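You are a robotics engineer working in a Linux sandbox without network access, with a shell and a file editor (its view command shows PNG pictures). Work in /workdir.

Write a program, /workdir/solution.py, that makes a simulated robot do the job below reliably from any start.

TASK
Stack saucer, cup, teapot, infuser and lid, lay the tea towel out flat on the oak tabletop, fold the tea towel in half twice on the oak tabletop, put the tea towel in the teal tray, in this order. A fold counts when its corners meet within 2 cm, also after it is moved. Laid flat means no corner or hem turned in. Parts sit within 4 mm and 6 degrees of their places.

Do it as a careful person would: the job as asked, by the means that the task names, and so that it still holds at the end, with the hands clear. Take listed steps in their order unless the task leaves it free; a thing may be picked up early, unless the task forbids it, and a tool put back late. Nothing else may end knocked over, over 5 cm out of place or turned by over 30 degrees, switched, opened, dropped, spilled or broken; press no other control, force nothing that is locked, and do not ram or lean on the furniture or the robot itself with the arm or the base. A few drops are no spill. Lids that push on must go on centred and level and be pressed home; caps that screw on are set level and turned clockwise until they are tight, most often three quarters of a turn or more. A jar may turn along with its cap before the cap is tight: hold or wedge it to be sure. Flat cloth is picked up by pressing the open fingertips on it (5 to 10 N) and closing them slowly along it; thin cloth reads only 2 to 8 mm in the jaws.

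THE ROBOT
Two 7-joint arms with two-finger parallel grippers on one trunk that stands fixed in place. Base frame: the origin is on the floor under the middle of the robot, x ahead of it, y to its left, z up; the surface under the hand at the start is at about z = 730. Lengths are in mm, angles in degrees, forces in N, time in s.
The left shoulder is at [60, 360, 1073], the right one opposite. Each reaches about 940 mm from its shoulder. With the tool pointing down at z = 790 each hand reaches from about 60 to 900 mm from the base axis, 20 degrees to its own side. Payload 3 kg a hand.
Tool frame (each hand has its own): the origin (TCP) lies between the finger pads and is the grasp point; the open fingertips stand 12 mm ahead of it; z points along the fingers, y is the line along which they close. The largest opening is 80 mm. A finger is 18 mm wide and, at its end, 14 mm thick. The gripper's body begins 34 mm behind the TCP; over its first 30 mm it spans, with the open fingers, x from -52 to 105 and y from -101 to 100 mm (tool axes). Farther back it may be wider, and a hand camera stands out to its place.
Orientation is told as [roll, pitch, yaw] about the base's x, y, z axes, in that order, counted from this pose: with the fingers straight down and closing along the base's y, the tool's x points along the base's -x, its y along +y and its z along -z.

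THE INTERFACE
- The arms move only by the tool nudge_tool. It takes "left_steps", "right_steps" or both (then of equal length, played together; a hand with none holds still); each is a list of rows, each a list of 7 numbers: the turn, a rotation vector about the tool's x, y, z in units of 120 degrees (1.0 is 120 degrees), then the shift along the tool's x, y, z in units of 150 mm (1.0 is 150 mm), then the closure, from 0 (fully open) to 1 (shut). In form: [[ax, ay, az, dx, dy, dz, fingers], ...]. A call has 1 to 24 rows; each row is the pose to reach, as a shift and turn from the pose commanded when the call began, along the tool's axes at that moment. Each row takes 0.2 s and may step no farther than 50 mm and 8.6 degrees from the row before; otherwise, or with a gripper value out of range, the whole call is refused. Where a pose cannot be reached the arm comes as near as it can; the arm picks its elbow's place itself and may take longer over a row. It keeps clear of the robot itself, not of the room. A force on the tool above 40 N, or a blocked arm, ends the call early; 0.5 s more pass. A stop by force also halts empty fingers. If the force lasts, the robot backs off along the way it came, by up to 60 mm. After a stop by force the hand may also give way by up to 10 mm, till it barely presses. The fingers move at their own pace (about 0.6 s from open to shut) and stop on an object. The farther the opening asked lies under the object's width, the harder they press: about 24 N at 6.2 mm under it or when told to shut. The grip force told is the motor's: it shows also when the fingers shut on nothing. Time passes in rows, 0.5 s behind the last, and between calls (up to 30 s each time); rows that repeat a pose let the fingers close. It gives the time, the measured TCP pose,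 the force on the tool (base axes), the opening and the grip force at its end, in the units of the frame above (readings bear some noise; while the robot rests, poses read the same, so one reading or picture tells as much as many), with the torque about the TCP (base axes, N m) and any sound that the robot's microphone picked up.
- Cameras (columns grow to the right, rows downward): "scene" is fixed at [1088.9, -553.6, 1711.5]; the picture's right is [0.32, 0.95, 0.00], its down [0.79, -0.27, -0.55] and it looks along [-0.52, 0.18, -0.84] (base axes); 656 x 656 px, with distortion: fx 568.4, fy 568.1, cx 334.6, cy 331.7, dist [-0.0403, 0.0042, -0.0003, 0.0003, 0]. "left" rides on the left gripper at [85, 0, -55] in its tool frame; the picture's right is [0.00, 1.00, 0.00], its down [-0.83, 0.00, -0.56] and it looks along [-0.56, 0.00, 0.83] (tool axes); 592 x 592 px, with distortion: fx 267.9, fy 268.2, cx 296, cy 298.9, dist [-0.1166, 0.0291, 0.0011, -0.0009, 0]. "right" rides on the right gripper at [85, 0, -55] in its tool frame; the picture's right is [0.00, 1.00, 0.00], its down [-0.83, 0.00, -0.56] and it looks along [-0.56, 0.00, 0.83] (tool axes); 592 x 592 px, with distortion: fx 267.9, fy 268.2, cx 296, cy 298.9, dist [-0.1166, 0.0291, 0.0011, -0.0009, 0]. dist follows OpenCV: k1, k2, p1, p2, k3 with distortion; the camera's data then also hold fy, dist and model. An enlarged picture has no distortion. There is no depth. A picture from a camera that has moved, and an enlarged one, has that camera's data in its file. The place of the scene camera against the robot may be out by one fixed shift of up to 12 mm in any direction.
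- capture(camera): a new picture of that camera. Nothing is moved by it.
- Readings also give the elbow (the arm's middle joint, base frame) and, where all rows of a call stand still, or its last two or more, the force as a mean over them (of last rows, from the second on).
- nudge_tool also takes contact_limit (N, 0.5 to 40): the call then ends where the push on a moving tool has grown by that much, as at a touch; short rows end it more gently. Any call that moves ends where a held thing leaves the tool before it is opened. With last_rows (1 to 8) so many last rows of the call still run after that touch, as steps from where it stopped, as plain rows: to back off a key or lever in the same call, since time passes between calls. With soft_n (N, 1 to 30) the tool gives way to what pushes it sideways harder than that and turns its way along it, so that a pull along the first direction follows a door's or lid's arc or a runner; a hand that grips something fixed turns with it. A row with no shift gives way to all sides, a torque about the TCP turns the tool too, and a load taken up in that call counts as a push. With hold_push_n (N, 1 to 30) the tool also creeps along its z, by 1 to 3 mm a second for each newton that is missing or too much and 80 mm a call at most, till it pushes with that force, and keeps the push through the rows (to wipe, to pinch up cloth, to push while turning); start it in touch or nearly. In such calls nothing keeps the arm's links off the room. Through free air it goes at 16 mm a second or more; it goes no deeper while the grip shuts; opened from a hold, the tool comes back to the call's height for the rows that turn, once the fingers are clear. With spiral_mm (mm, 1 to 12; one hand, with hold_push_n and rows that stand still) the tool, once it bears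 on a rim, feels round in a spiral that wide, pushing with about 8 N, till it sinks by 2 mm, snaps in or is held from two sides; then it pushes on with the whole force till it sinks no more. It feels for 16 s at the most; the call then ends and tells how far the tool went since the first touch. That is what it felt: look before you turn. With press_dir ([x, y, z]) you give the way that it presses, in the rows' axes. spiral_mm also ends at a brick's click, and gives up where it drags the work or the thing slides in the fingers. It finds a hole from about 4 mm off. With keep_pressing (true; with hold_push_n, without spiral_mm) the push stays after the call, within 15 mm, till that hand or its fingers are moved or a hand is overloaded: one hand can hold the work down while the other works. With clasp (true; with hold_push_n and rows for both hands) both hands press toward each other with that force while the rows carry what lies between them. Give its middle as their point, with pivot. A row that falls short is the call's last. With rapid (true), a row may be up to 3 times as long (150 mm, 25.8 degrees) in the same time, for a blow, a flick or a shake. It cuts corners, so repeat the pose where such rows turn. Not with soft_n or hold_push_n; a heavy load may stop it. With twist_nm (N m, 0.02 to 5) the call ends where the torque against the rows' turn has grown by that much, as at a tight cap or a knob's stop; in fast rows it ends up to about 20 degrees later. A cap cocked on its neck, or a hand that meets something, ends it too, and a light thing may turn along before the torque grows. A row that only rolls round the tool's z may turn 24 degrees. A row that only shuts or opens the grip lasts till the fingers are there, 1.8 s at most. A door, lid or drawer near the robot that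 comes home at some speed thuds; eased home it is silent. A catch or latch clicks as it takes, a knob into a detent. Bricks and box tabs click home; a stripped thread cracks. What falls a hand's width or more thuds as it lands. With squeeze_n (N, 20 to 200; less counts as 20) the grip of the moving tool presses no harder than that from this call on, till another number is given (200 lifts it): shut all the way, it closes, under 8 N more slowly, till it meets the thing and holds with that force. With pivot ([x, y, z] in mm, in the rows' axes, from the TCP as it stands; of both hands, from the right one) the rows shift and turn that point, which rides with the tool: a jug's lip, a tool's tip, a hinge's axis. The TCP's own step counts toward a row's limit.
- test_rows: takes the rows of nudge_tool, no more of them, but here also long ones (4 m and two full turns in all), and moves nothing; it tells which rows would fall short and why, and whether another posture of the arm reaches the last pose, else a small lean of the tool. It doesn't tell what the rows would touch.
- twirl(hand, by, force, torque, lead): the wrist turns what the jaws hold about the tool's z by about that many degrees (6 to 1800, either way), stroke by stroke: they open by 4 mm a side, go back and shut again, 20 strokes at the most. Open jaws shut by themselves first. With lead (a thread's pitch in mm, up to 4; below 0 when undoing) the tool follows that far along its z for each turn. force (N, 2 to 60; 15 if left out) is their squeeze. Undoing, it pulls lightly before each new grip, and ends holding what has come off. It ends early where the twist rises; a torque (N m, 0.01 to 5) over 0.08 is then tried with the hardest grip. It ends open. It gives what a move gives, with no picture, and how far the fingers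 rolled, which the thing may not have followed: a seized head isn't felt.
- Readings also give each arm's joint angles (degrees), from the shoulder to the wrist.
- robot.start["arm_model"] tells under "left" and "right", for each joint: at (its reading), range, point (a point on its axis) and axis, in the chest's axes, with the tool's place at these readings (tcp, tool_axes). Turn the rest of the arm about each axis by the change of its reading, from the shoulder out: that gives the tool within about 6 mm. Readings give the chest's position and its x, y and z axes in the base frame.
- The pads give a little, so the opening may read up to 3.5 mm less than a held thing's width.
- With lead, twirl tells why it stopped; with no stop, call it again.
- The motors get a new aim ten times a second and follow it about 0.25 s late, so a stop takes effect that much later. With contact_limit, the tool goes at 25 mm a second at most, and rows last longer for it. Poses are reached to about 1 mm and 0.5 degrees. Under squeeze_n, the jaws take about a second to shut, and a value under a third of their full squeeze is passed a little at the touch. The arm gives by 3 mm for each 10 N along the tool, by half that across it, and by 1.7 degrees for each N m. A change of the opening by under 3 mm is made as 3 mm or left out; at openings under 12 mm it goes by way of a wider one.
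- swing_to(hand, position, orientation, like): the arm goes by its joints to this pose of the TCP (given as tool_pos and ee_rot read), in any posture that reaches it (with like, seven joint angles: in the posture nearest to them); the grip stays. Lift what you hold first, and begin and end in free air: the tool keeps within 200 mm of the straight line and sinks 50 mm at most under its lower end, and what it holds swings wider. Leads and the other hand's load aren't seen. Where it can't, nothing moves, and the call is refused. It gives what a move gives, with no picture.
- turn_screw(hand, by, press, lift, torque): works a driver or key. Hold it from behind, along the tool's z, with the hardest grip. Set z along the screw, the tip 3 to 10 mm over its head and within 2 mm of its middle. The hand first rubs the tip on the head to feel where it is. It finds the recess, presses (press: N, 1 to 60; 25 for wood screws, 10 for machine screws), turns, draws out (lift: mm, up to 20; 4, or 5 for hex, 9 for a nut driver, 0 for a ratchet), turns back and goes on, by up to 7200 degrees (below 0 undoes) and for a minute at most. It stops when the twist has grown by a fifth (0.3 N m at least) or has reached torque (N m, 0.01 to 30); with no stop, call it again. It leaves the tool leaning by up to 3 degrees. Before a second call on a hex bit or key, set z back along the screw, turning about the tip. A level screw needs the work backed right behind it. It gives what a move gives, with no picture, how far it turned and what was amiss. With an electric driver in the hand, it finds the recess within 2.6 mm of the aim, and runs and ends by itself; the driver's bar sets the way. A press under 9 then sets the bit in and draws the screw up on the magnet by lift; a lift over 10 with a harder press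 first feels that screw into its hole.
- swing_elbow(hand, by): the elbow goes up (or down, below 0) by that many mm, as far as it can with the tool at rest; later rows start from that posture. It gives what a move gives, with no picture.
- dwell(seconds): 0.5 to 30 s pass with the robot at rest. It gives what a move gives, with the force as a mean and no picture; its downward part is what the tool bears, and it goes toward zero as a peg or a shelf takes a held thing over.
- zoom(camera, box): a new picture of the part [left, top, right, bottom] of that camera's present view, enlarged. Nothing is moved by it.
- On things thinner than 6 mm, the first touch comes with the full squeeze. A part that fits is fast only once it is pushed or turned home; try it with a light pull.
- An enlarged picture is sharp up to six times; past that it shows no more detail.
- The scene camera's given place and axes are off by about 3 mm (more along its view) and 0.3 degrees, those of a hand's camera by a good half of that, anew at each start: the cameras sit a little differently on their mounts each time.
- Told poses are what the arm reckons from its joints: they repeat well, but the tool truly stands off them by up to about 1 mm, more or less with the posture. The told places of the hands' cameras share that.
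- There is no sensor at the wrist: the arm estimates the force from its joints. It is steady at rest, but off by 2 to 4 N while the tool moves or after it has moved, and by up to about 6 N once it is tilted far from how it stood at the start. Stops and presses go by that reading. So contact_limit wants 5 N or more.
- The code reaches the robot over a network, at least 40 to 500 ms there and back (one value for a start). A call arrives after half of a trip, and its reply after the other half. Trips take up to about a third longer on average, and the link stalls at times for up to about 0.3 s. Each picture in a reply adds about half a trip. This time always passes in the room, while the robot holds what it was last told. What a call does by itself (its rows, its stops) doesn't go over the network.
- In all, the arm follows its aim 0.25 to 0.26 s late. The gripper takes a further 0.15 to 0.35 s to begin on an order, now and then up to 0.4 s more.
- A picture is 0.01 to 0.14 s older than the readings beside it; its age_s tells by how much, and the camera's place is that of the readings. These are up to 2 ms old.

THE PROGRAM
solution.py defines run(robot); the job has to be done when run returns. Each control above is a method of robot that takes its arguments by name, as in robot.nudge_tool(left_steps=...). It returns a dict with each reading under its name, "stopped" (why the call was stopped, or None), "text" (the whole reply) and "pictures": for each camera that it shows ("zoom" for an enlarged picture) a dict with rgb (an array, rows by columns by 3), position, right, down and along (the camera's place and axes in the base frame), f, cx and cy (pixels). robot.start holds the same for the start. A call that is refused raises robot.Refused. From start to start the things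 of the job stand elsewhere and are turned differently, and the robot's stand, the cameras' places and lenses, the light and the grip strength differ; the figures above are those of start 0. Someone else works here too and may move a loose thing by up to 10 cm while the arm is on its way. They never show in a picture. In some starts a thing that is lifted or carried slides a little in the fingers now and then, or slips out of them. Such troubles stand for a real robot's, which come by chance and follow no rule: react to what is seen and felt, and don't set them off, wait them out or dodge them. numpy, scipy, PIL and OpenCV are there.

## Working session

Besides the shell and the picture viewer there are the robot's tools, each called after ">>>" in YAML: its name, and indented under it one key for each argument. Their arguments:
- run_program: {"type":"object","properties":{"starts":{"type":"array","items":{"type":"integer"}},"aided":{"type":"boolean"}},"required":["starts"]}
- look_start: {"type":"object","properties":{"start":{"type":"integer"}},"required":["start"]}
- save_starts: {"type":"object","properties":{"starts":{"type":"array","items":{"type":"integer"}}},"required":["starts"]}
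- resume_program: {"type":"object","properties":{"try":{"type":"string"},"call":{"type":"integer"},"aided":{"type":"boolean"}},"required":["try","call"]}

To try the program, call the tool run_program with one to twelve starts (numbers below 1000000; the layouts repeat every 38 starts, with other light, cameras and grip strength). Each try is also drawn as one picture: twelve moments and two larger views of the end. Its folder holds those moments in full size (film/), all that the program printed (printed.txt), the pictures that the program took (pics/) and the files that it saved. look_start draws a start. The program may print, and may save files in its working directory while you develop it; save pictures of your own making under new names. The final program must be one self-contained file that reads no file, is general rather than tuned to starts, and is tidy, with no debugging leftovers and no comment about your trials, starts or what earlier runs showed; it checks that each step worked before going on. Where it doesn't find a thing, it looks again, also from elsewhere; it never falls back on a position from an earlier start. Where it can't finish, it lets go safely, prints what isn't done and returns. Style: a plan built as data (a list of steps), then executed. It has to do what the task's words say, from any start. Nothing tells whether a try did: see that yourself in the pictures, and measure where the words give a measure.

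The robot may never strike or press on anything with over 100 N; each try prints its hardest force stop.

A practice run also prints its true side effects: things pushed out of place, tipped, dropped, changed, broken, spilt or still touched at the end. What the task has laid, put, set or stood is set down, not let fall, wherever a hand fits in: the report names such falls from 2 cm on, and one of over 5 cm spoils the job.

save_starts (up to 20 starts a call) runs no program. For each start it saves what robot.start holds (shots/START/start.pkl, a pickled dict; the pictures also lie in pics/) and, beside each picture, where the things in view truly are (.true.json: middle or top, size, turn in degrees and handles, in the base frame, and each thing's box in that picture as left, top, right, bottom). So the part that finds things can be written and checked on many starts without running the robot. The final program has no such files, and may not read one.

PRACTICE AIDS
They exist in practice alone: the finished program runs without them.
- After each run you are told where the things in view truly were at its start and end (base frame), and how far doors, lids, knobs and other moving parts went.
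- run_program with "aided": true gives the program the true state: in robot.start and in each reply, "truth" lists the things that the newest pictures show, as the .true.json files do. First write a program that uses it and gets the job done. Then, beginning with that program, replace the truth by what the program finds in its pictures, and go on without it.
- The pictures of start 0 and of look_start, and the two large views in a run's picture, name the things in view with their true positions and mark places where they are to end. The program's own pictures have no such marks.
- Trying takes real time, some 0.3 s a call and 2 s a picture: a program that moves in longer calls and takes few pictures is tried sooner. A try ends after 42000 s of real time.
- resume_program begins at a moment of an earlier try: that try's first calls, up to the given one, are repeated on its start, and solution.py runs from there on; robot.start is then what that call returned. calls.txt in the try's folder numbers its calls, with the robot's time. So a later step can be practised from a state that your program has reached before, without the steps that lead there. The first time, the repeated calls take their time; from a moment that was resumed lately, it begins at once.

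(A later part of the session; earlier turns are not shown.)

```bash
cd /workdir; cat dev/core.py dev/job.py
```

```text
import re
import time
from contextlib import suppress
from dataclasses import dataclass, replace
from functools import partial
from itertools import combinations, product

import cv2
import numpy as np
from scipy import ndimage, optimize
from scipy.spatial.transform import Rotation

HANDS = ("left", "right")
TABLE_Z = 730.0
UP = np.array([0.0, 0.0, 1.0])
TOOL_DOWN = np.diag([-1.0, 1.0, -1.0])
SHOULDER = {"left": np.array([60.0, 360.0, 1073.0]), "right": np.array([60.0, -360.0, 1073.0])}
CAMERA_AT = np.array([85.0, 0.0, -55.0])
CAMERA_AXES = np.array([[0.0, 1.0, 0.0], [-0.8281, 0.0, -0.5606], [-0.5606, 0.0, 0.8281]])
TIP = 12.0
OPEN = 80.0
HAND_BODY = np.array([(x, y, z) for x in (-35, 35) for y in (-101, -50, 0, 50, 101) for z in (-34, -100)]
                     + [(x, y, z) for x in (-52, 70, 105) for y in (-22, 22) for z in (-34, -85)]
                     + [(55 * np.cos(a), 55 * np.sin(a), z) for a in np.arange(8) * np.pi / 4 for z in (-140, -210)])
BALLS = np.array([50.0, 50.0, 42.0, 55.0, 62.0, 65.0, 60.0, 60.0, 65.0, 70.0, 105.0])
WRIST, ELBOW = 5, 8
LEANS = np.array(sorted(np.arange(-36.0, 66.0, 4.0), key=abs))
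EASY_POSTURE = [-30.0, -42.0, -20.0, 148.0, -14.0, 70.0, 12.0]
IMPOSSIBLE = 1e4


# ---------------------------------------------------------------- geometry

def norm(v):
    return np.linalg.norm(v, axis=-1)


def unit(v):
    v = np.asarray(v, float)
    return v / np.maximum(norm(v), 1e-9)[..., None]


def wrap(angle, period=360.0):
    return (angle + period / 2) % period - period / 2


def heading(v):
    return np.degrees(np.arctan2(v[..., 1], v[..., 0]))


def bearing(angle):
    angle = np.radians(angle)
    return np.stack([np.cos(angle), np.sin(angle), 0.0 * angle], -1)


def lacking(value, wanted, scale=10.0):
    """A cost that grows as a value falls short of what is wanted."""
    return (np.maximum(wanted - value, 0.0) / scale) ** 2


def ramp(x, low, high):
    return np.clip((x - low) / (high - low), 0.0, 1.0)


def at_height(p, z):
    return np.asarray(p, float) * [1.0, 1.0, 0.0] + UP * z


def turn(axis, angle):
    x, y, z = unit(axis)
    cross = np.array([[0.0, -z, y], [z, 0.0, -x], [-y, x, 0.0]])
    return np.eye(3) + np.sin(np.radians(angle)) * cross + (1 - np.cos(np.radians(angle))) * cross @ cross


def tipped(axis):
    """The shortest turn that takes the vertical to this axis."""
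    return turn((-axis[1], axis[0], 0.0), np.degrees(np.arccos(np.clip(axis[2], -1, 1))))


def angle_between(a, b):
    return float(np.degrees(Rotation.from_matrix(a.T @ b).magnitude()))


def tool_axes(yaw, lean=0.0, toward=None):
    """Fingers down at this yaw, then leant so that they point toward the given heading."""
    toward = yaw if toward is None else toward
    return turn(bearing(toward - 90), lean) @ turn(UP, yaw) @ TOOL_DOWN


def yaw_of(axes):
    """The yaw that tool_axes was given for these axes."""
    return heading(tipped(-axes[:, 2]).T @ axes[:, 1]) - 90.0


def other(hand):
    return "left" if hand == "right" else "right"


def azimuth(hand, p):
    return heading(p - SHOULDER[hand])


def wrist_roll(hand, p, yaw):
    """How far the last joint stands from the middle of its range at this yaw (it ends at 164)."""
    return wrap(yaw - azimuth(hand, p) - (45.0 if hand == "right" else -45.0))


def wrist_centre(hand, p, pointing):
    """Where the arm's wrist is when the fingers point this way at p."""
    forearm = unit(bearing(azimuth(hand, p - 207.0 * pointing)) - 0.3 * UP)
    return p - 207.0 * pointing - 88.0 * unit(forearm - pointing * np.sum(forearm * pointing, -1, keepdims=True))


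def spare_reach(hand, p, pointing=-UP):
    """How far the arm is from being fully stretched or fully bent."""
    distance = norm(wrist_centre(hand, p, pointing) - SHOULDER[hand])
    return np.minimum(distance - 228.0, 712.0 - distance)


def strain(hand, p, axes):
    """A cost that grows as a pose nears the limits of the arm and is huge beyond them."""
    spare = (spare_reach(hand, p, axes[:, 2]) / 40.0, (160.0 - abs(wrist_roll(hand, p, yaw_of(axes)))) / 30.0)
    return sum(30.0 * lacking(x, 1.0, 1.0) + (x < 0) * IMPOSSIBLE for x in spare)


def pointing_for_reach(hand, p, aside=0.0):
    """The way the tool points at p with the least lean along the arm, and whether it reaches at all."""
    p, leans = p[..., None, :], np.radians(LEANS)[:, None]
    pointings = unit(bearing(azimuth(hand, p)) * np.sin(leans) - UP * np.cos(leans) + (aside * np.ones(3))[..., None, :])
    spare = np.minimum(spare_reach(hand, p, pointings), 10.0)
    return np.take_along_axis(pointings, np.argmax(spare, -1)[..., None, None], -2)[..., 0, :], spare.max(-1) > 5.0


def leant_for_reach(hand, p, yaw, aside=0.0):
    return tipped(-pointing_for_reach(hand, p, aside)[0]) @ tool_axes(yaw)


def tool_sides(pointing, yaw):
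    """The ways from a tool's axis to its camera and along which it closes."""
    across = unit(np.cross(bearing(yaw), pointing))
    return np.cross(across, pointing), across


def arm_balls(hand, p, pointing, yaw):
    """The middles of balls, with the radii BALLS, that cover the arm from the gripper to the shoulder.

    The wrist's housing stands out to the arm's left.
    """
    shoulder, wrist = SHOULDER[hand], wrist_centre(hand, p, pointing)
    outward, distance = unit(wrist - shoulder), np.clip(norm(wrist - shoulder), 100.0, 718.0)[..., None]
    along = (326.0 ** 2 - 393.0 ** 2 + distance ** 2) / (2 * distance)
    elbow = shoulder + outward * along + unit(UP - outward * outward[..., 2:]) * np.sqrt(326.0 ** 2 - along ** 2)
    body, (camera, across) = p - 66.0 * pointing, tool_sides(pointing, yaw)
    forearm = np.linspace(wrist + 25.0 * unit(np.cross(UP, outward)), elbow, 4)
    return np.stack(np.broadcast_arrays(body - 62.0 * across, body + 62.0 * across, body + 70.0 * camera, p - 130.0 * pointing,
                                        p - 207.0 * pointing, *forearm, (elbow + shoulder) / 2, shoulder), -2)


def wrist_bend(hand, balls):
    """How far the tool is bent down from the forearm's axis. Bent up, the wrist may flip over on its way back."""
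    outward = bearing(azimuth(hand, balls[..., 3, :]))
    forearm, tool = (np.degrees(np.arctan2(np.sum(v * outward, -1), -v[..., 2]))
                     for v in (balls[..., WRIST, :] - balls[..., ELBOW, :], balls[..., 3, :] - balls[..., 4, :]))
    return forearm - tool - 12.0


def chatter_cost(hand, p, pointing=-UP):
    """With its wrist close to the shoulder, an arm is folded up and chatters as it presses."""
    distance = norm((p - 207.0 * pointing - SHOULDER[hand])[..., :2])
    return 60.0 * ramp(485.0 - distance, 0.0, 40.0) + lacking(distance, 450.0, 6.0) + (distance < 375.0) * IMPOSSIBLE


def posed_balls(hand, p, axes):
    return arm_balls(hand, p, axes[:, 2], yaw_of(axes))


def arm_gap(first, second):
    """How far the balls of two arms stay apart; a single point stands for a shoulder."""
    radii = BALLS[:, None] + BALLS[-second.shape[-2]:]
    return (norm(first[..., :, None, :] - second[..., None, :, :]) - radii).min((-1, -2))


def crowding(first, second):
    """A cost that grows as the two arms near each other."""
    gap = arm_gap(first, second)
    return lacking(gap, 100.0, 12.0) + lacking(gap, 40.0, 3.0) + (gap < 5.0) * IMPOSSIBLE


def column_cost(balls):
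    """A cost that grows as a hand nears the columns that the arms stand on."""
    hand = balls[..., :5, :]
    room = np.min([norm((hand - top)[..., :2]) - BALLS[:5] for top in SHOULDER.values()], 0)
    return lacking(np.maximum(room, hand[..., 2] - 1050.0).min(-1), 125.0, 3.0)


def hand_points(p, axes, gap):
    """Points on the outside of the fingers, the gripper, its camera and the wrist."""
    fingers = [(x, side * (gap / 2 + y), z) for x in (-9, 9) for side in (-1, 1)
               for y, z in ((0, TIP), (14, TIP), (22, -15))]
    return p + np.vstack([fingers, HAND_BODY]) @ axes.T


# ---------------------------------------------------------------- cameras

class View:
    """A picture with its camera model. A hand's camera is given the opening of its fingers.

    tones holds redness, yellowness and brightness, all logarithmic so that shade changes only the last.
    """

    def __init__(self, picture, gap=None):
        self.rgb = np.asarray(picture["rgb"])
        self.origin = np.asarray(picture["position"], float)
        self.axes = np.array([picture["right"], picture["down"], picture["along"]], float)
        self.focal = np.array([picture["f"], picture.get("fy") or picture["f"]], float)
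        self.centre = np.array([picture["cx"], picture["cy"]], float)
        dist = picture.get("dist")
        self.dist = np.zeros(5) if dist is None else np.asarray(dist, float)
        self.gap = gap
        r, g, b = np.moveaxis(np.log(cv2.GaussianBlur(self.rgb.astype(np.float32), (0, 0), 0.7) + 4.0), -1, 0)
        self.tones = np.stack([r - g, g - b, (r + g + b) / 3], -1)

    def distort(self, xy):
        k1, k2, p1, p2, k3 = self.dist
        x, y = xy[..., 0], xy[..., 1]
        r2 = np.minimum(x * x + y * y, 6.0)
        k = 1 + r2 * (k1 + r2 * (k2 + r2 * k3))
        return np.stack([x * k + 2 * p1 * x * y + p2 * (r2 + 2 * x * x),
                         y * k + p1 * (r2 + 2 * y * y) + 2 * p2 * x * y], -1)

    def slopes(self, points):
        local = (np.asarray(points, float) - self.origin) @ self.axes.T
        return local[..., :2] / np.maximum(local[..., 2:], 1e-3)

    def project(self, points):
        return self.distort(self.slopes(points)) * self.focal + self.centre

    def sample(self, image, points):
        """The image's values at these points, and which of them lie in the picture clear of the hand."""
        xy = self.slopes(points)
        pixels = self.distort(xy) * self.focal + self.centre
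        seen = np.all((pixels >= 1) & (pixels <= np.array(self.rgb.shape[1::-1]) - 2), -1)
        if self.gap is not None:
            across, down = np.abs(xy[..., 0]), xy[..., 1]
            beside = across * (100.0 - 45.0 * np.clip(down - 0.3, 0, 1)) - self.gap / 2
            seen &= (down < 0.2) | ((down < 0.72) & ((beside < -3.0) | (beside > 22.0 + 45.0 * (down - 0.2))))
        flat = np.clip(pixels, -9, 9999).reshape(-1, 2).astype(np.float32)
        padded = np.resize(flat, (len(flat) // 1024 + 1, 1024, 2))
        values = cv2.remap(image, padded, None, cv2.INTER_LINEAR, borderMode=cv2.BORDER_REPLICATE)
        return values.reshape(-1, *image.shape[2:])[:len(flat)].reshape(seen.shape + image.shape[2:]), seen


# ---------------------------------------------------------------- motion

class Rig:
    """The robot, driven by absolute poses in the base frame."""

    def __init__(self, robot):
        self.robot = robot
        self.reading = robot.start
        self.aim = {hand: self.pose(hand) for hand in HANDS}
        self.gap = {hand: self.width(hand) if self.width(hand) > 10 else 0.0 for hand in HANDS}
        self.cast = {}

    def call(self, control, **arguments):
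        reply = getattr(self.robot, control)(**arguments)
        if "left_tool_pos" in reply:
            self.reading = reply
        return reply

    def pose(self, hand):
        rotation = Rotation.from_euler("xyz", self.reading[hand + "_ee_rot"], degrees=True)
        return np.array(self.reading[hand + "_tool_pos"], float), rotation.as_matrix() @ TOOL_DOWN

    def width(self, hand):
        return float(self.reading[hand + "_width"])

    def force(self, hand):
        return np.array(self.reading.get(hand + "_mean force", self.reading[hand + "_wrist_force"]), float)

    def view(self, camera, picture):
        view = View(picture, self.width(camera) if camera in HANDS else None)
        view.tones -= self.cast.get(camera, 0.0)
        return view

    def capture(self, camera):
        return self.view(camera, self.call("capture", camera=camera)["pictures"][camera])

    def zoom(self, hand, point, radius):
        """An enlarged picture of the hand's camera that shows so many mm round a point."""
        p, axes = self.pose(hand)
        lens = View(self.robot.start["pictures"][hand])
        local = CAMERA_AXES @ (axes.T @ (point - p) - CAMERA_AT)
        half = float(np.clip(lens.focal[0] * radius * norm(local) / local[2] ** 2, 50, 290))
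        middle = np.clip(lens.distort(local[:2] / local[2]) * lens.focal + lens.centre, half, lens.rgb.shape[0] - half)
        box = [int(x) for x in (*(middle - half), *(middle + half))]
        return self.view(hand, self.call("zoom", camera=hand, box=box)["pictures"]["zoom"])

    def samples(self, legs, step, swing):
        """Cuts legs ({hand: (position, axes, gap)}, None = as before) into rows that the arms may take."""
        hands = [hand for hand in HANDS if any(hand in leg for leg in legs)]
        now = {hand: (*self.aim[hand], self.gap[hand]) for hand in hands}
        rows = []
        for leg in legs:
            goal = {}
            for hand in hands:
                wanted = tuple(leg.get(hand, ())) + (None,) * 3
                goal[hand] = tuple(old if new is None else new for old, new in zip(now[hand], wanted))
            count = leg.get("rows", 1)
            for hand in hands:
                count = max(count, norm(goal[hand][0] - now[hand][0]) / step,
                            angle_between(now[hand][1], goal[hand][1]) / swing)
            count = int(np.ceil(count - 0.01))
            for share in np.arange(1, count + 1) / max(count, 1):
                row = {}
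                for hand in hands:
                    (p, axes, gap), (q, goal_axes, goal_gap) = now[hand], goal[hand]
                    spin = Rotation.from_matrix(axes.T @ goal_axes).as_rotvec()
                    row[hand] = (p + (q - p) * share, axes @ Rotation.from_rotvec(spin * share).as_matrix(),
                                 gap + (goal_gap - gap) * share)
                rows.append(row)
            now = goal
        return rows

    def steps(self, hand, rows):
        """A hand's rows as the robot takes them, with turns that go on past half a round."""
        (origin, base), spin, steps = self.aim[hand], np.zeros(3), []
        for p, axes, gap in (row[hand] for row in rows):
            short = Rotation.from_matrix(base.T @ axes).as_rotvec(degrees=True)
            spin = min(short, short - 360.0 * unit(short), key=lambda option: norm(option - spin))
            closure = np.clip(round(1 - gap / OPEN, 6), 0, 1)
            steps.append([float(v) for v in (*spin / 120.0, *base.T @ (p - origin) / 150.0, closure)])
        return steps

    def near(self, row, slack):
        """Whether the hands stand within so many mm of a row's poses, and a third as many degrees."""
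        return all(norm(self.pose(hand)[0] - p) < slack and angle_between(self.pose(hand)[1], axes) < slack / 3.0
                   for hand, (p, axes, _) in row.items())

    def play(self, legs, step=48.0, swing=8.4, persist=0, slack=15.0, **options):
        """Runs the legs and tells whether the hands got to their end.

        A call ends early where soft cloth shifts in the fingers as if it were lost, or where a row falls a little
< truncated lines 344-360 >
...eturn True

    def shortfall(self, legs):
        """How badly the arms would miss these legs: the mm by which one row falls short, thrice unless it is the last."""
        gaps = [arm_gap(*(posed_balls(hand, *row.get(hand, self.aim[hand])[:2]) for hand in HANDS))
                for row in [{}] + self.samples(legs, 60.0, 30.0)]
        if min(gaps) < min(-5.0, gaps[0] - 3.0):
            return np.inf
        rows = self.samples(legs, 1500.0, 200.0)[:24]
        reply = self.call("test_rows", **{hand + "_steps": self.steps(hand, rows) for hand in rows[0]})
        misses = [re.match(r"row (\d+) .*?short by ([\d.]+)", str(reply[key])) for key in reply if "would fall short" in key]
        return sum((float(miss[2]) + 1.0) * (1 if int(miss[1]) == len(rows) else 3) if miss else np.inf for miss in misses)

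    def can(self, legs):
        return self.shortfall(legs) == 0

    def swing(self, hand, p, axes, posture):
        """Goes by the joints to a pose in free air, in the posture nearest to the given one, if there is a way."""
        orientation = Rotation.from_matrix(axes @ TOOL_DOWN).as_euler("xyz", degrees=True)
        try:
            self.call("swing_to", hand=hand, position=p.tolist(), orientation=orientation.tolist(), like=posture)
        except self.robot.Refused:
            return
        self.aim[hand] = self.pose(hand)

    def twisted(self, hand):
        """Whether the upper arm has turned about itself, or would as it passes the vertical, and so wound up the shoulder."""
        _, forward, roll = self.reading[hand + "_joint angles"][:3]
        return abs(roll) > 60.0 or (forward < 0.0 and abs(roll - EASY_POSTURE[2]) > 20.0)

    def unflip(self, hand):
        """Turns a wrist back that has flipped over, rising as it does so."""
        joints, (p, axes) = list(self.reading[hand + "_joint angles"]), self.aim[hand]
        if abs(joints[4]) > 110.0 and joints[5] < 0.0:
            joints[4:6], p = (0.0, 60.0), at_height(p, max(p[2], TABLE_Z + 330.0))
            self.swing(hand, p, leant_for_reach(hand, p, yaw_of(axes)), joints)

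    def raise_elbows(self, *hands):
        """Brings elbows that have drifted sideways back up, where the plans expect them."""
        for hand in hands:
            if norm(self.reading[hand + "_elbow"] - posed_balls(hand, *self.aim[hand])[ELBOW]) > 45.0:
                self.call("swing_elbow", hand=hand, by=120.0)

    def settle(self, *hands):
        """Lets the hands come to rest and counts further steps from where they truly are."""
        self.play([{hand: () for hand in hands}])
        for hand in hands:
            self.aim[hand] = self.pose(hand)

    def route(self, hand, start, goal, gap=None, parts=4):
        """Poses from start to goal that keep off the shoulder and turn the wrist the way its joint allows."""
        ends = [(norm(p[:2] - SHOULDER[hand][:2]), azimuth(hand, p), p[2], wrist_roll(hand, p, yaw_of(axes)),
                 *axes[:, 2]) for p, axes in (start, goal)]
        poses = []
        for radius, angle, z, roll, *pointing in np.linspace(*np.array(ends), parts + 1)[1:-1]:
            p = at_height(SHOULDER[hand] + bearing(angle) * radius, z)
            yaw = roll - wrist_roll(hand, p, 0.0)
            axes = tipped(-unit(pointing)) @ tool_axes(yaw)
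            poses.append((p, axes if spare_reach(hand, p, axes[:, 2]) > 4.0 else leant_for_reach(hand, p, yaw), gap))
        return poses + [(*goal, gap)]

    def move(self, hand, *poses, **options):
        return self.play([{hand: pose} for pose in poses], **options)


# ---------------------------------------------------------------- the workplace

RANKS = np.array([0, 1, 2, 3, 5, 7, 10, 15, 22, 32, 50, 80, 120, 200])


class Failed(Exception):
    """A step did not come out as it should."""


class Stuck(Failed):
    """The arms find no way to go on from where they are."""


class Lost(Failed):
    """A thing is nowhere on the table, so trying again is of no use."""


class Job:
    """The robot together with what it has found out about the table."""

    def __init__(self, robot):
        self.rig = Rig(robot)
        self.table = self.tray = self.tea_tray = None
        self.placings, self.homes, self.under = {}, {}, {}
        self.towel = self.outline = self.crease = None
        self.cornered, self.rounds, self.respread, self.winding = set(), 0, 0, 0.0
        self.failures = []

    def holds(self, hand):
        return self.rig.gap[hand] < 13.0 and self.rig.width(hand) > 0.6

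    def free_hands(self):
        return [hand for hand in HANDS if not self.holds(hand)]

    def posts(self, skip=()):
        """What stands on the table, as upright cylinders: x, y, radius, top."""
        posts = [(0.0, 0.0, 0.0, 0.0)]
        for part, placing in self.placings.items():
            if part not in skip:
                posts.append((*placing.foot[:2], part.radius, placing.foot[2] + part.height))
                posts += [(*(placing.foot + bearing(placing.handle) * r)[:2], 8.0, placing.foot[2] + h + 6.0)
                          for r, h in part.limbs]
        for frame, half, height in ((self.tray, TRAY_HALF, TRAY_RIM), (self.tea_tray, TEA_TRAY_HALF, TEA_TRAY_RIM)):
            if frame:
                rim = frame.grid(*half, half[0] / 8)
                posts += [(*p[:2], 6.0, TABLE_Z + height) for p in (*rim[0], *rim[-1], *rim[:, 0], *rim[:, -1])]
        return np.array(posts)

    def clearance(self, p, axes, gap, posts):
        """How far the hand stays from the posts, from the table and from whatever lies beyond its far edge."""
        points = hand_points(p, axes, gap)
        beside = norm(points[:, None, :2] - posts[:, :2]) - posts[:, 2]
        room = min(np.maximum(beside, points[:, None, 2] - posts[:, 3]).min(),
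                   points[-len(HAND_BODY):, 2].min() - TABLE_Z)
        return min(room, TABLE_HALF[0] - self.table.local(points)[:, 0].max()) if self.table else room

    def pose_cost(self, hand, p, axes, gap, posts):
        """The arm's strain in a pose plus a cost for coming near anything, the other arm included if it is busy."""
        cost = strain(hand, p, axes)
        if cost < IMPOSSIBLE:
            room = self.clearance(p, axes, gap, posts)
            cost += 10.0 * lacking(room, 25.0) + (room < 4.0) * IMPOSSIBLE
            arm = posed_balls(other(hand), *self.rig.aim[other(hand)])
            balls = posed_balls(hand, p, axes)
            cost += crowding(balls, arm if self.holds(other(hand)) else arm[-1:]) + column_cost(balls)
        return cost

    def turn_cost(self, hand, p, axes):
        """A small cost for the turn of the wrist that the way to a pose takes."""
        here, now = self.rig.aim[hand]
        return abs(wrist_roll(hand, p, yaw_of(axes)) - wrist_roll(hand, here, yaw_of(now))) / 30.0

    def way(self, hand, p, axes, gap):
        """The poses of the lowest way to a pose that passes over everything."""
        here, now = self.rig.aim[hand]
        posts = self.posts()
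        for floor in np.arange(TABLE_Z + 60.0, TABLE_Z + 330.0, 40.0):
            start, goal = ((at_height(q, max(q[2], floor)), r) for q, r in ((here, now), (p, axes)))
            poses = self.rig.route(hand, start, goal, gap, 8)
            if all(self.clearance(q, r, OPEN, posts) > 25.0 for q, r, _ in poses):
                break
        return [start, *self.rig.route(hand, start, goal, gap), (p, axes)]

    def legs_to(self, goals):
        """The legs that take empty hands to poses, given as {hand: (position, axes, gap)}."""
        ways = {hand: self.way(hand, *goal) for hand, goal in goals.items()}
        return [dict(zip(ways, poses), rows=0) for poses in zip(*ways.values())] + [{hand: () for hand in goals}]

    def go(self, goals):
        if not self.rig.play(self.legs_to(goals), persist=2):
            raise Stuck("the way of the " + " and the ".join(goals) + " hand was barred")

    def go_to_best(self, options):
        """Takes a hand to the cheapest option (cost, hand, position, axes) that a dry run finds a way to."""
        options = sorted((option for option in options if option[0] < IMPOSSIBLE), key=lambda option: option[0])
        for rank in RANKS[RANKS < len(options)]:
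            _, hand, p, axes = options[rank]
            self.park(other(hand))
            if self.rig.can(self.legs_to({hand: (p, axes, OPEN)})):
                self.go({hand: (p, axes, OPEN)})
                return hand
        raise Failed("no hand gets to where it could look from")

    def park(self, *hands):
        """Takes those of these hands that are free out of the way, and brings an elbow back that has drifted."""
        goals = {}
        for hand in self.free_hands():
            self.rig.unflip(hand)
        for hand in hands:
            angle = 50.0 if hand == "left" else -50.0
            p = at_height(SHOULDER[hand] + bearing(angle) * 350.0, 1090.0)
            if not self.holds(hand) and norm(self.rig.aim[hand][0] - p) > 20.0:
                goals[hand] = (p, tool_axes(angle), OPEN)
        for _ in range(3):
            if not goals or self.rig.can(self.legs_to(goals)):
                break
            self.rig.raise_elbows(*HANDS)
            for hand in self.free_hands():
                self.back_away(hand)
        if goals:
            self.rig.play(self.legs_to(goals), persist=3)
        for hand, (p, axes, _) in goals.items():
            if norm(self.rig.aim[hand][0] - p) > 200.0:
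                raise Stuck("the way of the %s hand was barred" % hand)
            if norm(self.rig.aim[hand][0] - p) > 5.0 or self.rig.twisted(hand):
                self.rig.swing(hand, p, axes, EASY_POSTURE)

    def back_away(self, hand):
        """Moves a hand a little, the way that takes its arm farthest from the other one."""
        rig, posts, options = self.rig, self.posts(), []
        (p, axes), arm = rig.aim[hand], posed_balls(other(hand), *self.rig.aim[other(hand)])
        room = min(self.clearance(p, axes, rig.gap[hand], posts) - 1.0, 20.0)
        for angle, far, up in product(np.arange(0.0, 360.0, 30.0), (70.0, 130.0), (0.0, 60.0, 140.0)):
            q = p + bearing(angle) * far + UP * up
            pose = (q, axes if far < 100.0 else leant_for_reach(hand, q, yaw_of(axes)))
            rows = [row[hand] for row in rig.samples([{hand: pose}], 30.0, 15.0)]
            if all(self.clearance(*row, posts) > room for row in rows):
                options.append((strain(hand, *pose) - np.mean([arm_gap(posed_balls(hand, *row[:2]), arm) for row in rows]), pose))
        options.sort(key=lambda option: option[0])
        for rank in RANKS[RANKS < len(options)]:
            if rig.can([{hand: options[rank][1]}]):
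                rig.move(hand, options[rank][1])
                return

    def look(self, target, distance):
        """A picture of a point from above, by the hand that gets there best."""
        posts, options = self.posts(), []
        for hand, yaw, lean in product(self.free_hands(), np.arange(0.0, 360.0, 20.0), (-17.0, -8.0, 0.0, 10.0, 20.0, 30.0)):
            axes = tool_axes(yaw, lean)
            p = target - axes @ (unit((-0.3, 0.0, 1.0)) * distance + CAMERA_AT)
            cost = self.pose_cost(hand, p, axes, OPEN, posts) + self.turn_cost(hand, p, axes) + (lean + 17.0) / 2
            options.append((cost + norm(p - self.rig.aim[hand][0]) / 60.0, hand, p, axes))
        return self.capture(self.go_to_best(options))

    def hover(self, target, distance, hands=HANDS, last=None):
        """Takes a hand over a point, so that its wrist can turn half round there, to about the yaw last."""
        posts, options = self.posts(), []
        for hand, yaw, lean in product(hands, np.arange(0.0, 360.0, 15.0), (0.0, -12.0, 12.0, -24.0, 24.0)):
            pair = [tool_axes(yaw + half_turn, lean, azimuth(hand, target)) for half_turn in (180.0, 0.0)]
            p = target - pair[0][:, 2] * distance
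            cost = sum(self.pose_cost(hand, p, axes, OPEN, posts) for axes in pair) + abs(lean)
            cost += self.turn_cost(hand, p, pair[0]) + (0.0 if last is None else abs(wrap(yaw - last)) / 10.0)
            options.append((cost + norm(p - self.rig.aim[hand][0]) / 60.0, hand, p, pair[0]))
        return self.go_to_best(options)

    def turn_half_round(self, hand):
        """Two looks half a turn apart cancel how the camera sits on its mount."""
        p, axes = self.rig.aim[hand]
        roll = np.copysign(90.0, wrist_roll(hand, p, yaw_of(axes)))
        self.rig.move(hand, (p, axes @ turn(UP, roll)), (p, axes @ turn(UP, 2 * roll)), (), swing=20.0)

    def capture(self, camera):
        """A picture in white light; a camera's first one of the tabletop tells its colour cast."""
        view = self.rig.capture(camera)
        if self.table and camera not in self.rig.cast:
            cast = colour_cast(view, self.table)
            if cast is not None:
                self.rig.cast[camera] = cast
                view.tones -= cast
        return view


def see_tray(job):
    """Finds the teal tray again, since it may have been moved."""
    views = []
    for place in (job.tray.centre, job.table.at(-60.0, -220.0), job.table.at(60.0, -240.0)):
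        views.append(job.look(place, 400.0))
        tray = find_tray(views, job.table, tealness, TRAY_HALF, TRAY_RIM)
        if tray:
            note('tray seen', tray, job.tray)
            job.tray = tray
            return
    raise Failed("the teal tray was not found")


def survey(job):
    """Finds the table, the trays and the tea things."""
    rig = job.rig
    views = [rig.view(camera, picture) for camera, picture in rig.robot.start["pictures"].items()]
    job.table = job.table or find_table(views)
    if job.table is None:
        job.park(*HANDS)
        views += [rig.capture("scene")] + [job.look(np.array([520.0, y, TABLE_Z]), 420.0) for y in (-250.0, 250.0)]
        job.table = find_table(views)
    if job.table is None:
        raise Failed("the table was not found")
    views = [job.look(job.table.at(-60.0, v), 400.0) for v in (-220.0, 240.0)]
    job.table = find_table(views + [rig.view("scene", rig.robot.start["pictures"]["scene"])]) or job.table
    for u, v in ((40.0, 280.0), (-60.0, 0.0), (-150.0, 300.0), (60.0, -240.0)):
        views.append(job.look(job.table.at(u, v), 370.0))
        job.tray = find_tray(views, job.table, tealness, TRAY_HALF, TRAY_RIM)
        job.tea_tray = find_tray(views, job.table, brownness, TEA_TRAY_HALF, TEA_TRAY_RIM)
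        job.placings = search_parts(views, PARTS, job.table)
        if job.tray and job.tea_tray and len(job.placings) == len(PARTS):
            break
    else:
        raise Failed("a tray or one of the tea things was not found")
    for part in (CUP, TEAPOT):
        job.placings[part].handle = handle_heading(views, part, job.placings[part])
    job.capture("scene")
    job.towel = job.table.at(-60.0, 0.0)
```

```bash
cd /workdir; cat dev/towel.py | head -330
```

```text
# ---------------------------------------------------------------- finding corners in the air

DIAGONAL = 456.0


def beside(tip, toward, back, up, lean):
    return tip - bearing(toward) * back + UP * up, tool_axes(toward, lean)


def approach(hand, tip):
    """The heading along which a hand can best reach up to a point in the air."""
    swing = np.interp(norm((tip - SHOULDER[hand])[:2]), (350.0, 550.0, 650.0, 750.0), (80.0, 60.0, 42.0, 36.0))
    return azimuth(hand, tip) + (swing if hand == "right" else -swing)


def looking_poses(hand, tip):
    side = 1.0 if hand == "right" else -1.0
    return [beside(tip, approach(hand, tip) + side * swing, 215.0, 110.0, 85.0) for swing in (22.0, 0.0, -22.0)]


def reaching_poses(tip, toward):
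    """Poses that bring the fingers, pointing upward, round a hanging corner from below."""
    return [beside(tip, toward, *place) for place in ((170.0, -30.0, 120.0), (15.0, -40.0, 125.0), (0.0, 20.0, 125.0))]


def legs_to_look(job, hand, tip):
    first, *rest = looking_poses(hand, tip)
    return [{hand: pose} for pose in job.rig.route(hand, job.rig.aim[hand], first, OPEN) + rest]


def hang_up(job, holder, twist):
    """Lifts the towel clear of the table, to where the other hand can reach its lower end. Gives that place."""
    taker, options = other(holder), []
    for u, v, h in product(np.arange(-200.0, -39.0, 40.0), np.arange(-100.0, 261.0, 40.0), (300.0, 345.0, 390.0)):
        tip = job.table.at(u, v, h)
        if pointing_for_reach(holder, tip + UP * DIAGONAL)[1]:
            room = min(arm_room(job, taker, *pose) for pose in reaching_poses(tip, approach(taker, tip))[:2])
            distance = norm((tip - SHOULDER[taker])[:2])
            options.append((norm(tip - job.table.at(-100.0, -20.0, 300.0)) / 10.0 + lacking(room, 60.0, 5.0)
                            + lacking(130.0, abs(distance - 570.0), 20.0), tip))
    options.sort(key=lambda option: option[0])
    job.rig.raise_elbows(holder)
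    for rank in RANKS[RANKS < len(options)]:
        tip = options[rank][1]
        toward = approach(taker, tip)
        stages = [raised(job, [holder], 300.0), {holder: (tip + UP * DIAGONAL, toward + 180.0 + twist)}]
        reaching = [{taker: pose} for pose in reaching_poses(tip, toward)]
        if job.rig.can(legs_through(job, stages) + legs_to_look(job, taker, tip) + reaching):
            note('station', holder, rank, options[rank][0], job.table.local(tip))
            convey(job, stages)
            return tip
    raise Stuck("no place was found to hang the towel")


def find_lowest_corner(job, hand, guess):
    """Looks at the hanging towel from three sides, and again if it ends far from the guess or not plainly in a corner."""
    for last in (False, True):
        legs, views = legs_to_look(job, hand, guess), []
        if not job.rig.can(legs):
            break
        for part in (legs[:-2], legs[-2:-1], legs[-1:]):
            job.rig.play(part + [{hand: ()}])
            views.append(job.rig.capture(hand))
            note('look', 'low')
        tip, is_corner = lowest_point(views, guess)
        note('lowest', tip, 'low', is_corner, 'length', norm(tip - job.rig.aim[other(hand)][0]))
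        if abs(tip[2] - guess[2]) < 110.0 and (is_corner or last):
            return tip, is_corner
        guess = at_height(guess, np.clip(tip[2] - 30.0, guess[2] + 10.0, guess[2] + 170.0))
    raise Failed("the lower end of the hanging towel was not found")


def levelling_legs(job, taker, tip, toward):
    """Legs that swing two hands from one above the other to side by side, with the tools turning downward."""
    holder = other(taker)
    top = job.rig.aim[holder][0]
    span, legs = np.clip(norm(top - tip) - 70.0, 250.0, 370.0), []
    for share in (1 / 3, 2 / 3, 1.0):
        line = bearing(toward) * np.sin(share * np.pi / 2) + UP * np.cos(share * np.pi / 2)
        middle = at_height((top + tip) / 2, np.interp(share, (0, 1), ((top + tip)[2] / 2, tip[2] + 120.0)))
        legs.append(poses_of({taker: (middle - line * span / 2, toward), holder: (middle + line * span / 2, toward + 180.0)}))
        if share < 1.0:
            legs[-1][taker] = beside(middle - line * span / 2, toward, 0.0, 0.0, 125.0 * (1.0 - share))
    return legs


def take_lowest_corner(job, holder, twist):
    """Hangs the towel from one hand and takes its lowest corner with the other. Gives how far down that hung."""
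    rig, taker = job.rig, other(holder)
    tip, is_corner = find_lowest_corner(job, taker, hang_up(job, holder, twist))
    length = norm(tip - rig.aim[holder][0])
    for swing in (0.0, 12.0, -12.0, 24.0, -24.0):
        toward = approach(taker, tip) + swing
        poses, levelling = reaching_poses(tip, toward), levelling_legs(job, taker, tip, toward)
        if min(arm_room(job, taker, *pose) for pose in poses) > 10.0 and rig.can([{taker: pose} for pose in poses] + levelling):
            break
    else:
        raise Failed("the hand does not get to the hanging corner")
    rig.move(taker, *poses[:2])
    rig.move(taker, poses[2], (), (None, None, 0.0), step=22.0)
    note('air', swing, rig.width(taker), 'held', rig.capture(taker))
    if not job.holds(taker):
        rig.move(taker, (None, None, OPEN), *poses[1::-1], looking_poses(taker, tip)[1])
        raise Failed("the hanging corner was not gripped")
    if not rig.play(levelling, step=40.0, persist=3) or not all(map(job.holds, HANDS)):
        raise Failed("the towel slipped out of the fingers")
    note('level', 'held')
    job.cornered = job.cornered | {taker} if is_corner else job.cornered - {taker}
    return length


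def hand_over(job, keeper):
    """Brings both hands close together high above the table and lets one of them go."""
    rig, hand, path = job.rig, other(keeper), ((0.0, 630.0),)
    span = np.clip(norm(rig.aim["left"][0] - rig.aim["right"][0]) - 10.0, 190.0, 250.0)
    lays = lays_over(job, np.arange(-260.0, -19.0, 40.0), np.arange(-100.0, 121.0, 40.0), np.arange(-150.0, -29.0, 20.0), 1.0)
    here = {hand: p for hand, (p, _) in rig.aim.items()}
    costs = sum(norm(p - here[hand]) for hand, (p, _) in lays.stages(span, path)[0].items()) / 30.0
    costs += lacking(-job.table.outside(TABLE_HALF, lays.at(0.0, 0.0)), 100.0)
    try:
        lay = best_lay(job, "hand the towel over", lays, costs, span, path)
    except Stuck:
        release(job, [hand], OPEN)
        job.park(hand)
        return
    convey(job, [raised(job, HANDS, LIFT)] + lay.stages(span, path))
    rig.move(hand, (None, None, OPEN))
    p, yaw = lay.stages(510.0, path)[0][hand]
    rig.move(hand, (p, leant_for_reach(hand, p, yaw)))


# ---------------------------------------------------------------- laying the towel out

SHORT_SPAN = 295.0
LIFT = 200.0
FLAT_AT = -73.0
SPREAD = ((405.0, 425.0), (400.0, 392.0), (280.0, 320.0), (125.0, 180.0), (50.0, 108.0), (15.0, 62.0), (0.0, 40.0))


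@dataclass
class Trail:
    """How two hands trail the towel on the table: how far apart they are, and their way as distances back and heights.

    hem gives how deep the cloth hangs at distances from the middle between them, and corner where the corner a
    short edge from a hand then lies, from that middle toward the hand and back.
    """
    span: float
    path: tuple
    hem: tuple
    corner: tuple


BY_DIAGONAL = Trail(450.0, ((253.0, 275.0), (245.0, 215.0), (125.0, 150.0), (0.0, 62.0)), ((109.0, 230.0), (222.0, 46.0)), (105.0, 158.0))
BY_LONG_EDGE = Trail(350.0, ((290.0, 310.0), (282.0, 245.0), (140.0, 165.0), (0.0, 62.0)), ((200.0, 230.0), (262.0, 0.0)), (180.0, 220.0))


def pinching_cost(job, hand, points, spread):
    """A cost for how badly a hand could pinch at points that may turn out so far from these."""
    return (lacking(spare_reach(hand, at_height(points, TABLE_Z + 14.0)), spread - 15.0)
            + lacking(norm((points - SHOULDER[hand])[..., :2]), spread + 420.0, 12.0)
            + lacking(clear_of_trays(job, points), spread + 45.0, 4.0)
            + lacking(-job.table.outside(TABLE_HALF, points), spread + 15.0, 4.0)
            + lacking(clear_of_china(job, points), spread + 70.0, 6.0))


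class Lays:
    """Ways for both hands to lay the towel down, moving square to the line between them with the cloth trailing.

    Each has the middle between the hands at its end, the heading from the left hand to the right one, and each
    hand's yaw against that line.
    """

    def __init__(self, *fields):
        self.fields = np.broadcast_arrays(*fields)
        self.x, self.y, self.angle, self.side, *self.grips = self.fields

    def __getitem__(self, index):
        return Lays(*(field[index] for field in self.fields))

    def at(self, along, back, h=0.0):
        middle = np.stack([self.x, self.y, np.full_like(self.x, TABLE_Z + h)], -1)
        return middle + bearing(self.angle) * along + bearing(self.angle + 90.0 * self.side) * back

    def onward(self):
        return self.angle - 90.0 * self.side

    def stages(self, span, path):
        return [{hand: (self.at(way * span / 2, back, h), self.angle + grip)
                 for hand, way, grip in zip(HANDS, (-1, 1), self.grips)} for back, h in path]


def lays_over(job, us, vs, angles, side):
    u, v, angle = (x.ravel() for x in np.meshgrid(us, vs, angles))
    return Lays(*job.table.at(u, v).T[:2], job.table.angle + angle, side, 0.0, 0.0)


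def best_lay(job, what, lays, costs, span, path, twisting=None):
    """Chooses among lays with their costs, and with yaws that twist the cloth little more than is asked by hand."""
    aim = job.rig.aim
    line = heading(aim["right"][0] - aim["left"][0])
    asked = [(twisting or {}).get(hand, 0.0) for hand in HANDS]
    reach = sum(lacking(spare_reach(hand, p), -60.0, 20.0)
                for stage in lays.stages(span, path[::3]) for hand, (p, _) in stage.items())
    best = np.argsort(costs + reach)[:120, None, None]
    twists = np.meshgrid(*[np.arange(-90.0, 91.0, 30.0)] * 2)
    lays = Lays(*lays[best].fields[:4], *(yaw_of(aim[hand][1]) - line + x + twist for hand, x, twist in zip(HANDS, asked, twists)))
    stages = lays.stages(span, path)
    costs = costs[best] + sum((twist / 20.0) ** 2 for twist in twists) + sum(stage_cost(job, x) for x in stages) / 3
    for hand, x in zip(HANDS, asked):
        roll = wrist_roll(hand, *stages[0][hand]) - wrist_roll(hand, aim[hand][0], yaw_of(aim[hand][1]))
        costs += IMPOSSIBLE * (np.abs(roll - x) > 190.0)
    lift = raised(job, HANDS, LIFT)
    return lays[choose(job, what, costs, lambda index: legs_through(job, [lift] + lays[index].stages(span, path)))]


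def hang_taut(job, lay, path, longest):
    """Lifts the towel to the start of a path and pulls it taut. Gives how far apart the hands then are."""
    span = norm(job.rig.aim["left"][0] - job.rig.aim["right"][0])
    convey(job, [raised(job, HANDS, LIFT)] + lay.stages(np.clip(span - 15.0, 190.0, longest - 85.0), path[:1]))
    return stretch(job, longest)


def across_line(pinches, line):
    """Ways to pinch, with a cost where the pleat would not run along a line."""
    return [(cost + 12.0 * np.sin(np.radians(yaw - heading(line))) ** 2, point, yaw) for cost, point, yaw in pinches]


def take_two(job, pairs, limit=300.0):
    """Pinches the best of some pairs (cost, tip, tip) with both hands. Tells whether they got to one."""
    options = []
    for cost, *tips in pairs:
        for order in (tips, tips[::-1]):
            line = order[1].point - order[0].point
            ways = {hand: across_line(tip.pinches, line) for hand, tip in zip(HANDS, order)}
            turned = lacking(70.0, abs(wrap(heading(line) - job.table.angle + 90.0)), 4.0)
            lifted = crowding(*(arm_balls(hand, tip.point + UP * LIFT, -UP, heading(line)) for hand, tip in zip(HANDS, order)))
            options += [(cost + more + turned + lifted, poses) for more, poses in press_pairs(job, ways, NIP.gap)]
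    try:
        poses = reachable(job, [option for option in options if option[0] < limit], NIP.gap)
    except Failed:
        return False
    job.respread += 1
    if not pinch(job, poses, NIP):
        raise Failed("the towel was not gripped by both hands")
    return True


def take_anywhere(job, outline):
    """Pinches the towel with one hand, at best on a square corner far from its middle."""
    ways = [(cost + abs(tip.angle - 90.0) / 6.0 + (240.0 - norm(tip.point - outline.middle)) / 4.0, point, yaw)
            for tip in outline.tips() for cost, point, yaw in tip.pinches]
    ways += [(110.0, outline.middle, yaw) for yaw in (0.0, 60.0, 120.0)]
    if not pinch(job, reachable(job, [x for hand in HANDS for x in press_poses(job, hand, ways, NIP.gap)], NIP.gap), NIP):
        raise Failed("the towel was not gripped")


def next_corner(lays, trail, keeper, back=None):
    """Where the corner a short edge from the keeper's lies, once the towel has been trailed."""
    return lays.at(trail.corner[0] * (1.0 if keeper == "right" else -1.0), back or trail.corner[1])


def lifting_cost(job, stage):
    """The cost of a stage once the hands have risen from it with the towel."""
    return stage_cost(job, {hand: (at_height(p, TABLE_Z + LIFT), yaw) for hand, (p, yaw) in stage.items()})


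def edge_cost(job, keeper, held, yaw, corner, spread):
    """The cost of pinching a corner while the keeper holds the one next to it, and of lifting both."""
    hand, line = other(keeper), heading(held - corner)
    stages = [{hand: (at_height(corner, TABLE_Z + 14.0), line + half_turn), keeper: (held, yaw)} for half_turn in (0.0, 180.0)]
    return pinching_cost(job, hand, corner, spread) + np.min([stage_cost(job, x) + lifting_cost(job, x) for x in stages], 0) / 2


def plan_trailing(job, trail, trusted):
    """The hand that had best keep its corner, preferably a trusted one, and the ways with their costs to trail the towel.

    Which flap comes out on top changes with the keeper and with the way of trailing, so a choice that has failed is
    not made again at once.
    """
    grid = np.meshgrid(np.arange(-220.0, 161.0, 20.0), np.arange(-180.0, 141.0, 20.0), np.arange(-135.0, -44.0, 15.0), (1.0, -1.0))
    u, v, angle, side = (x.ravel() for x in grid)
    every = Lays(*job.table.at(u, v).T[:2], job.table.angle + angle, side, 0.0, 180.0)
    plans = []
    for keeper in HANDS:
        touchdown = next_corner(every, trail, keeper, trail.path[1][0] + 15.0)
        costs = lacking(np.minimum(-job.table.outside(TABLE_HALF, touchdown), clear_of_trays(job, touchdown)), 50.0, 4.0)
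        costs += np.abs(angle + 90.0) / 10.0 + 60.0 * (keeper not in trusted)
        costs += 70.0 * (trail is BY_DIAGONAL and winding(keeper, side) == job.winding)
        for (back, h), along in product(trail.path, np.linspace(-230.0, 230.0, 9)):
            hem = every.at(along, back, h - min(h, np.interp(abs(along), *trail.hem)))
            costs += lacking(clear_of_china(job, hem), 45.0, 5.0)
        best = np.argsort(costs + pinching_cost(job, other(keeper), next_corner(every, trail, keeper), 40.0))[:900]
        lays = every[best]
        stages = lays.stages(trail.span, trail.path)
        costs = costs[best] + edge_cost(job, keeper, *stages[-1][keeper], next_corner(lays, trail, keeper), 40.0)
        whole = costs + sum(stage_cost(job, stages[i]) for i in (0, 2, 3)) / 3
        best = np.argsort(whole)[:100]
        plans.append((whole.min(), keeper, lays[best], costs[best]))
    note('trail cost', [plan[0] for plan in plans], sorted(trusted), job.winding)
    return min(plans, key=lambda plan: plan[0])[1:]


def winding(keeper, side):
    return side if keeper == "left" else -side


def lay_trailing(job, trail, keeper, lays, costs):
    """Pulls the towel taut between the hands and trails what hangs below on the table. Gives the way it took."""
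    lay = best_lay(job, "trail the towel", lays, costs, trail.span, trail.path)
    span = hang_taut(job, lay, trail.path, trail.span + 32.0) - 8.0
    note('crown' if trail is BY_DIAGONAL else 'longedge', 'held', keeper, lay.side)
    if span > DIAGONAL - 2.0:
        job.cornered = set(HANDS)
    convey(job, lay.stages(span, trail.path), step=30.0)
    return lay


def lean_away(job, keeper, place):
    """Leans the keeper's tool so that its arm leaves room over a place."""
    p, axes = job.rig.aim[keeper]
    for aside in (0.5, 0.25):
        leant = leant_for_reach(keeper, p, yaw_of(axes), unit(at_height(place - p, 0.0)) * aside)
        if job.clearance(p, leant, 0.0, job.posts()) > 20.0 and job.rig.can([{keeper: (p, leant)}]):
            job.rig.move(keeper, (p, leant))
            return


def make_room(job, keeper, corner, edge):
```

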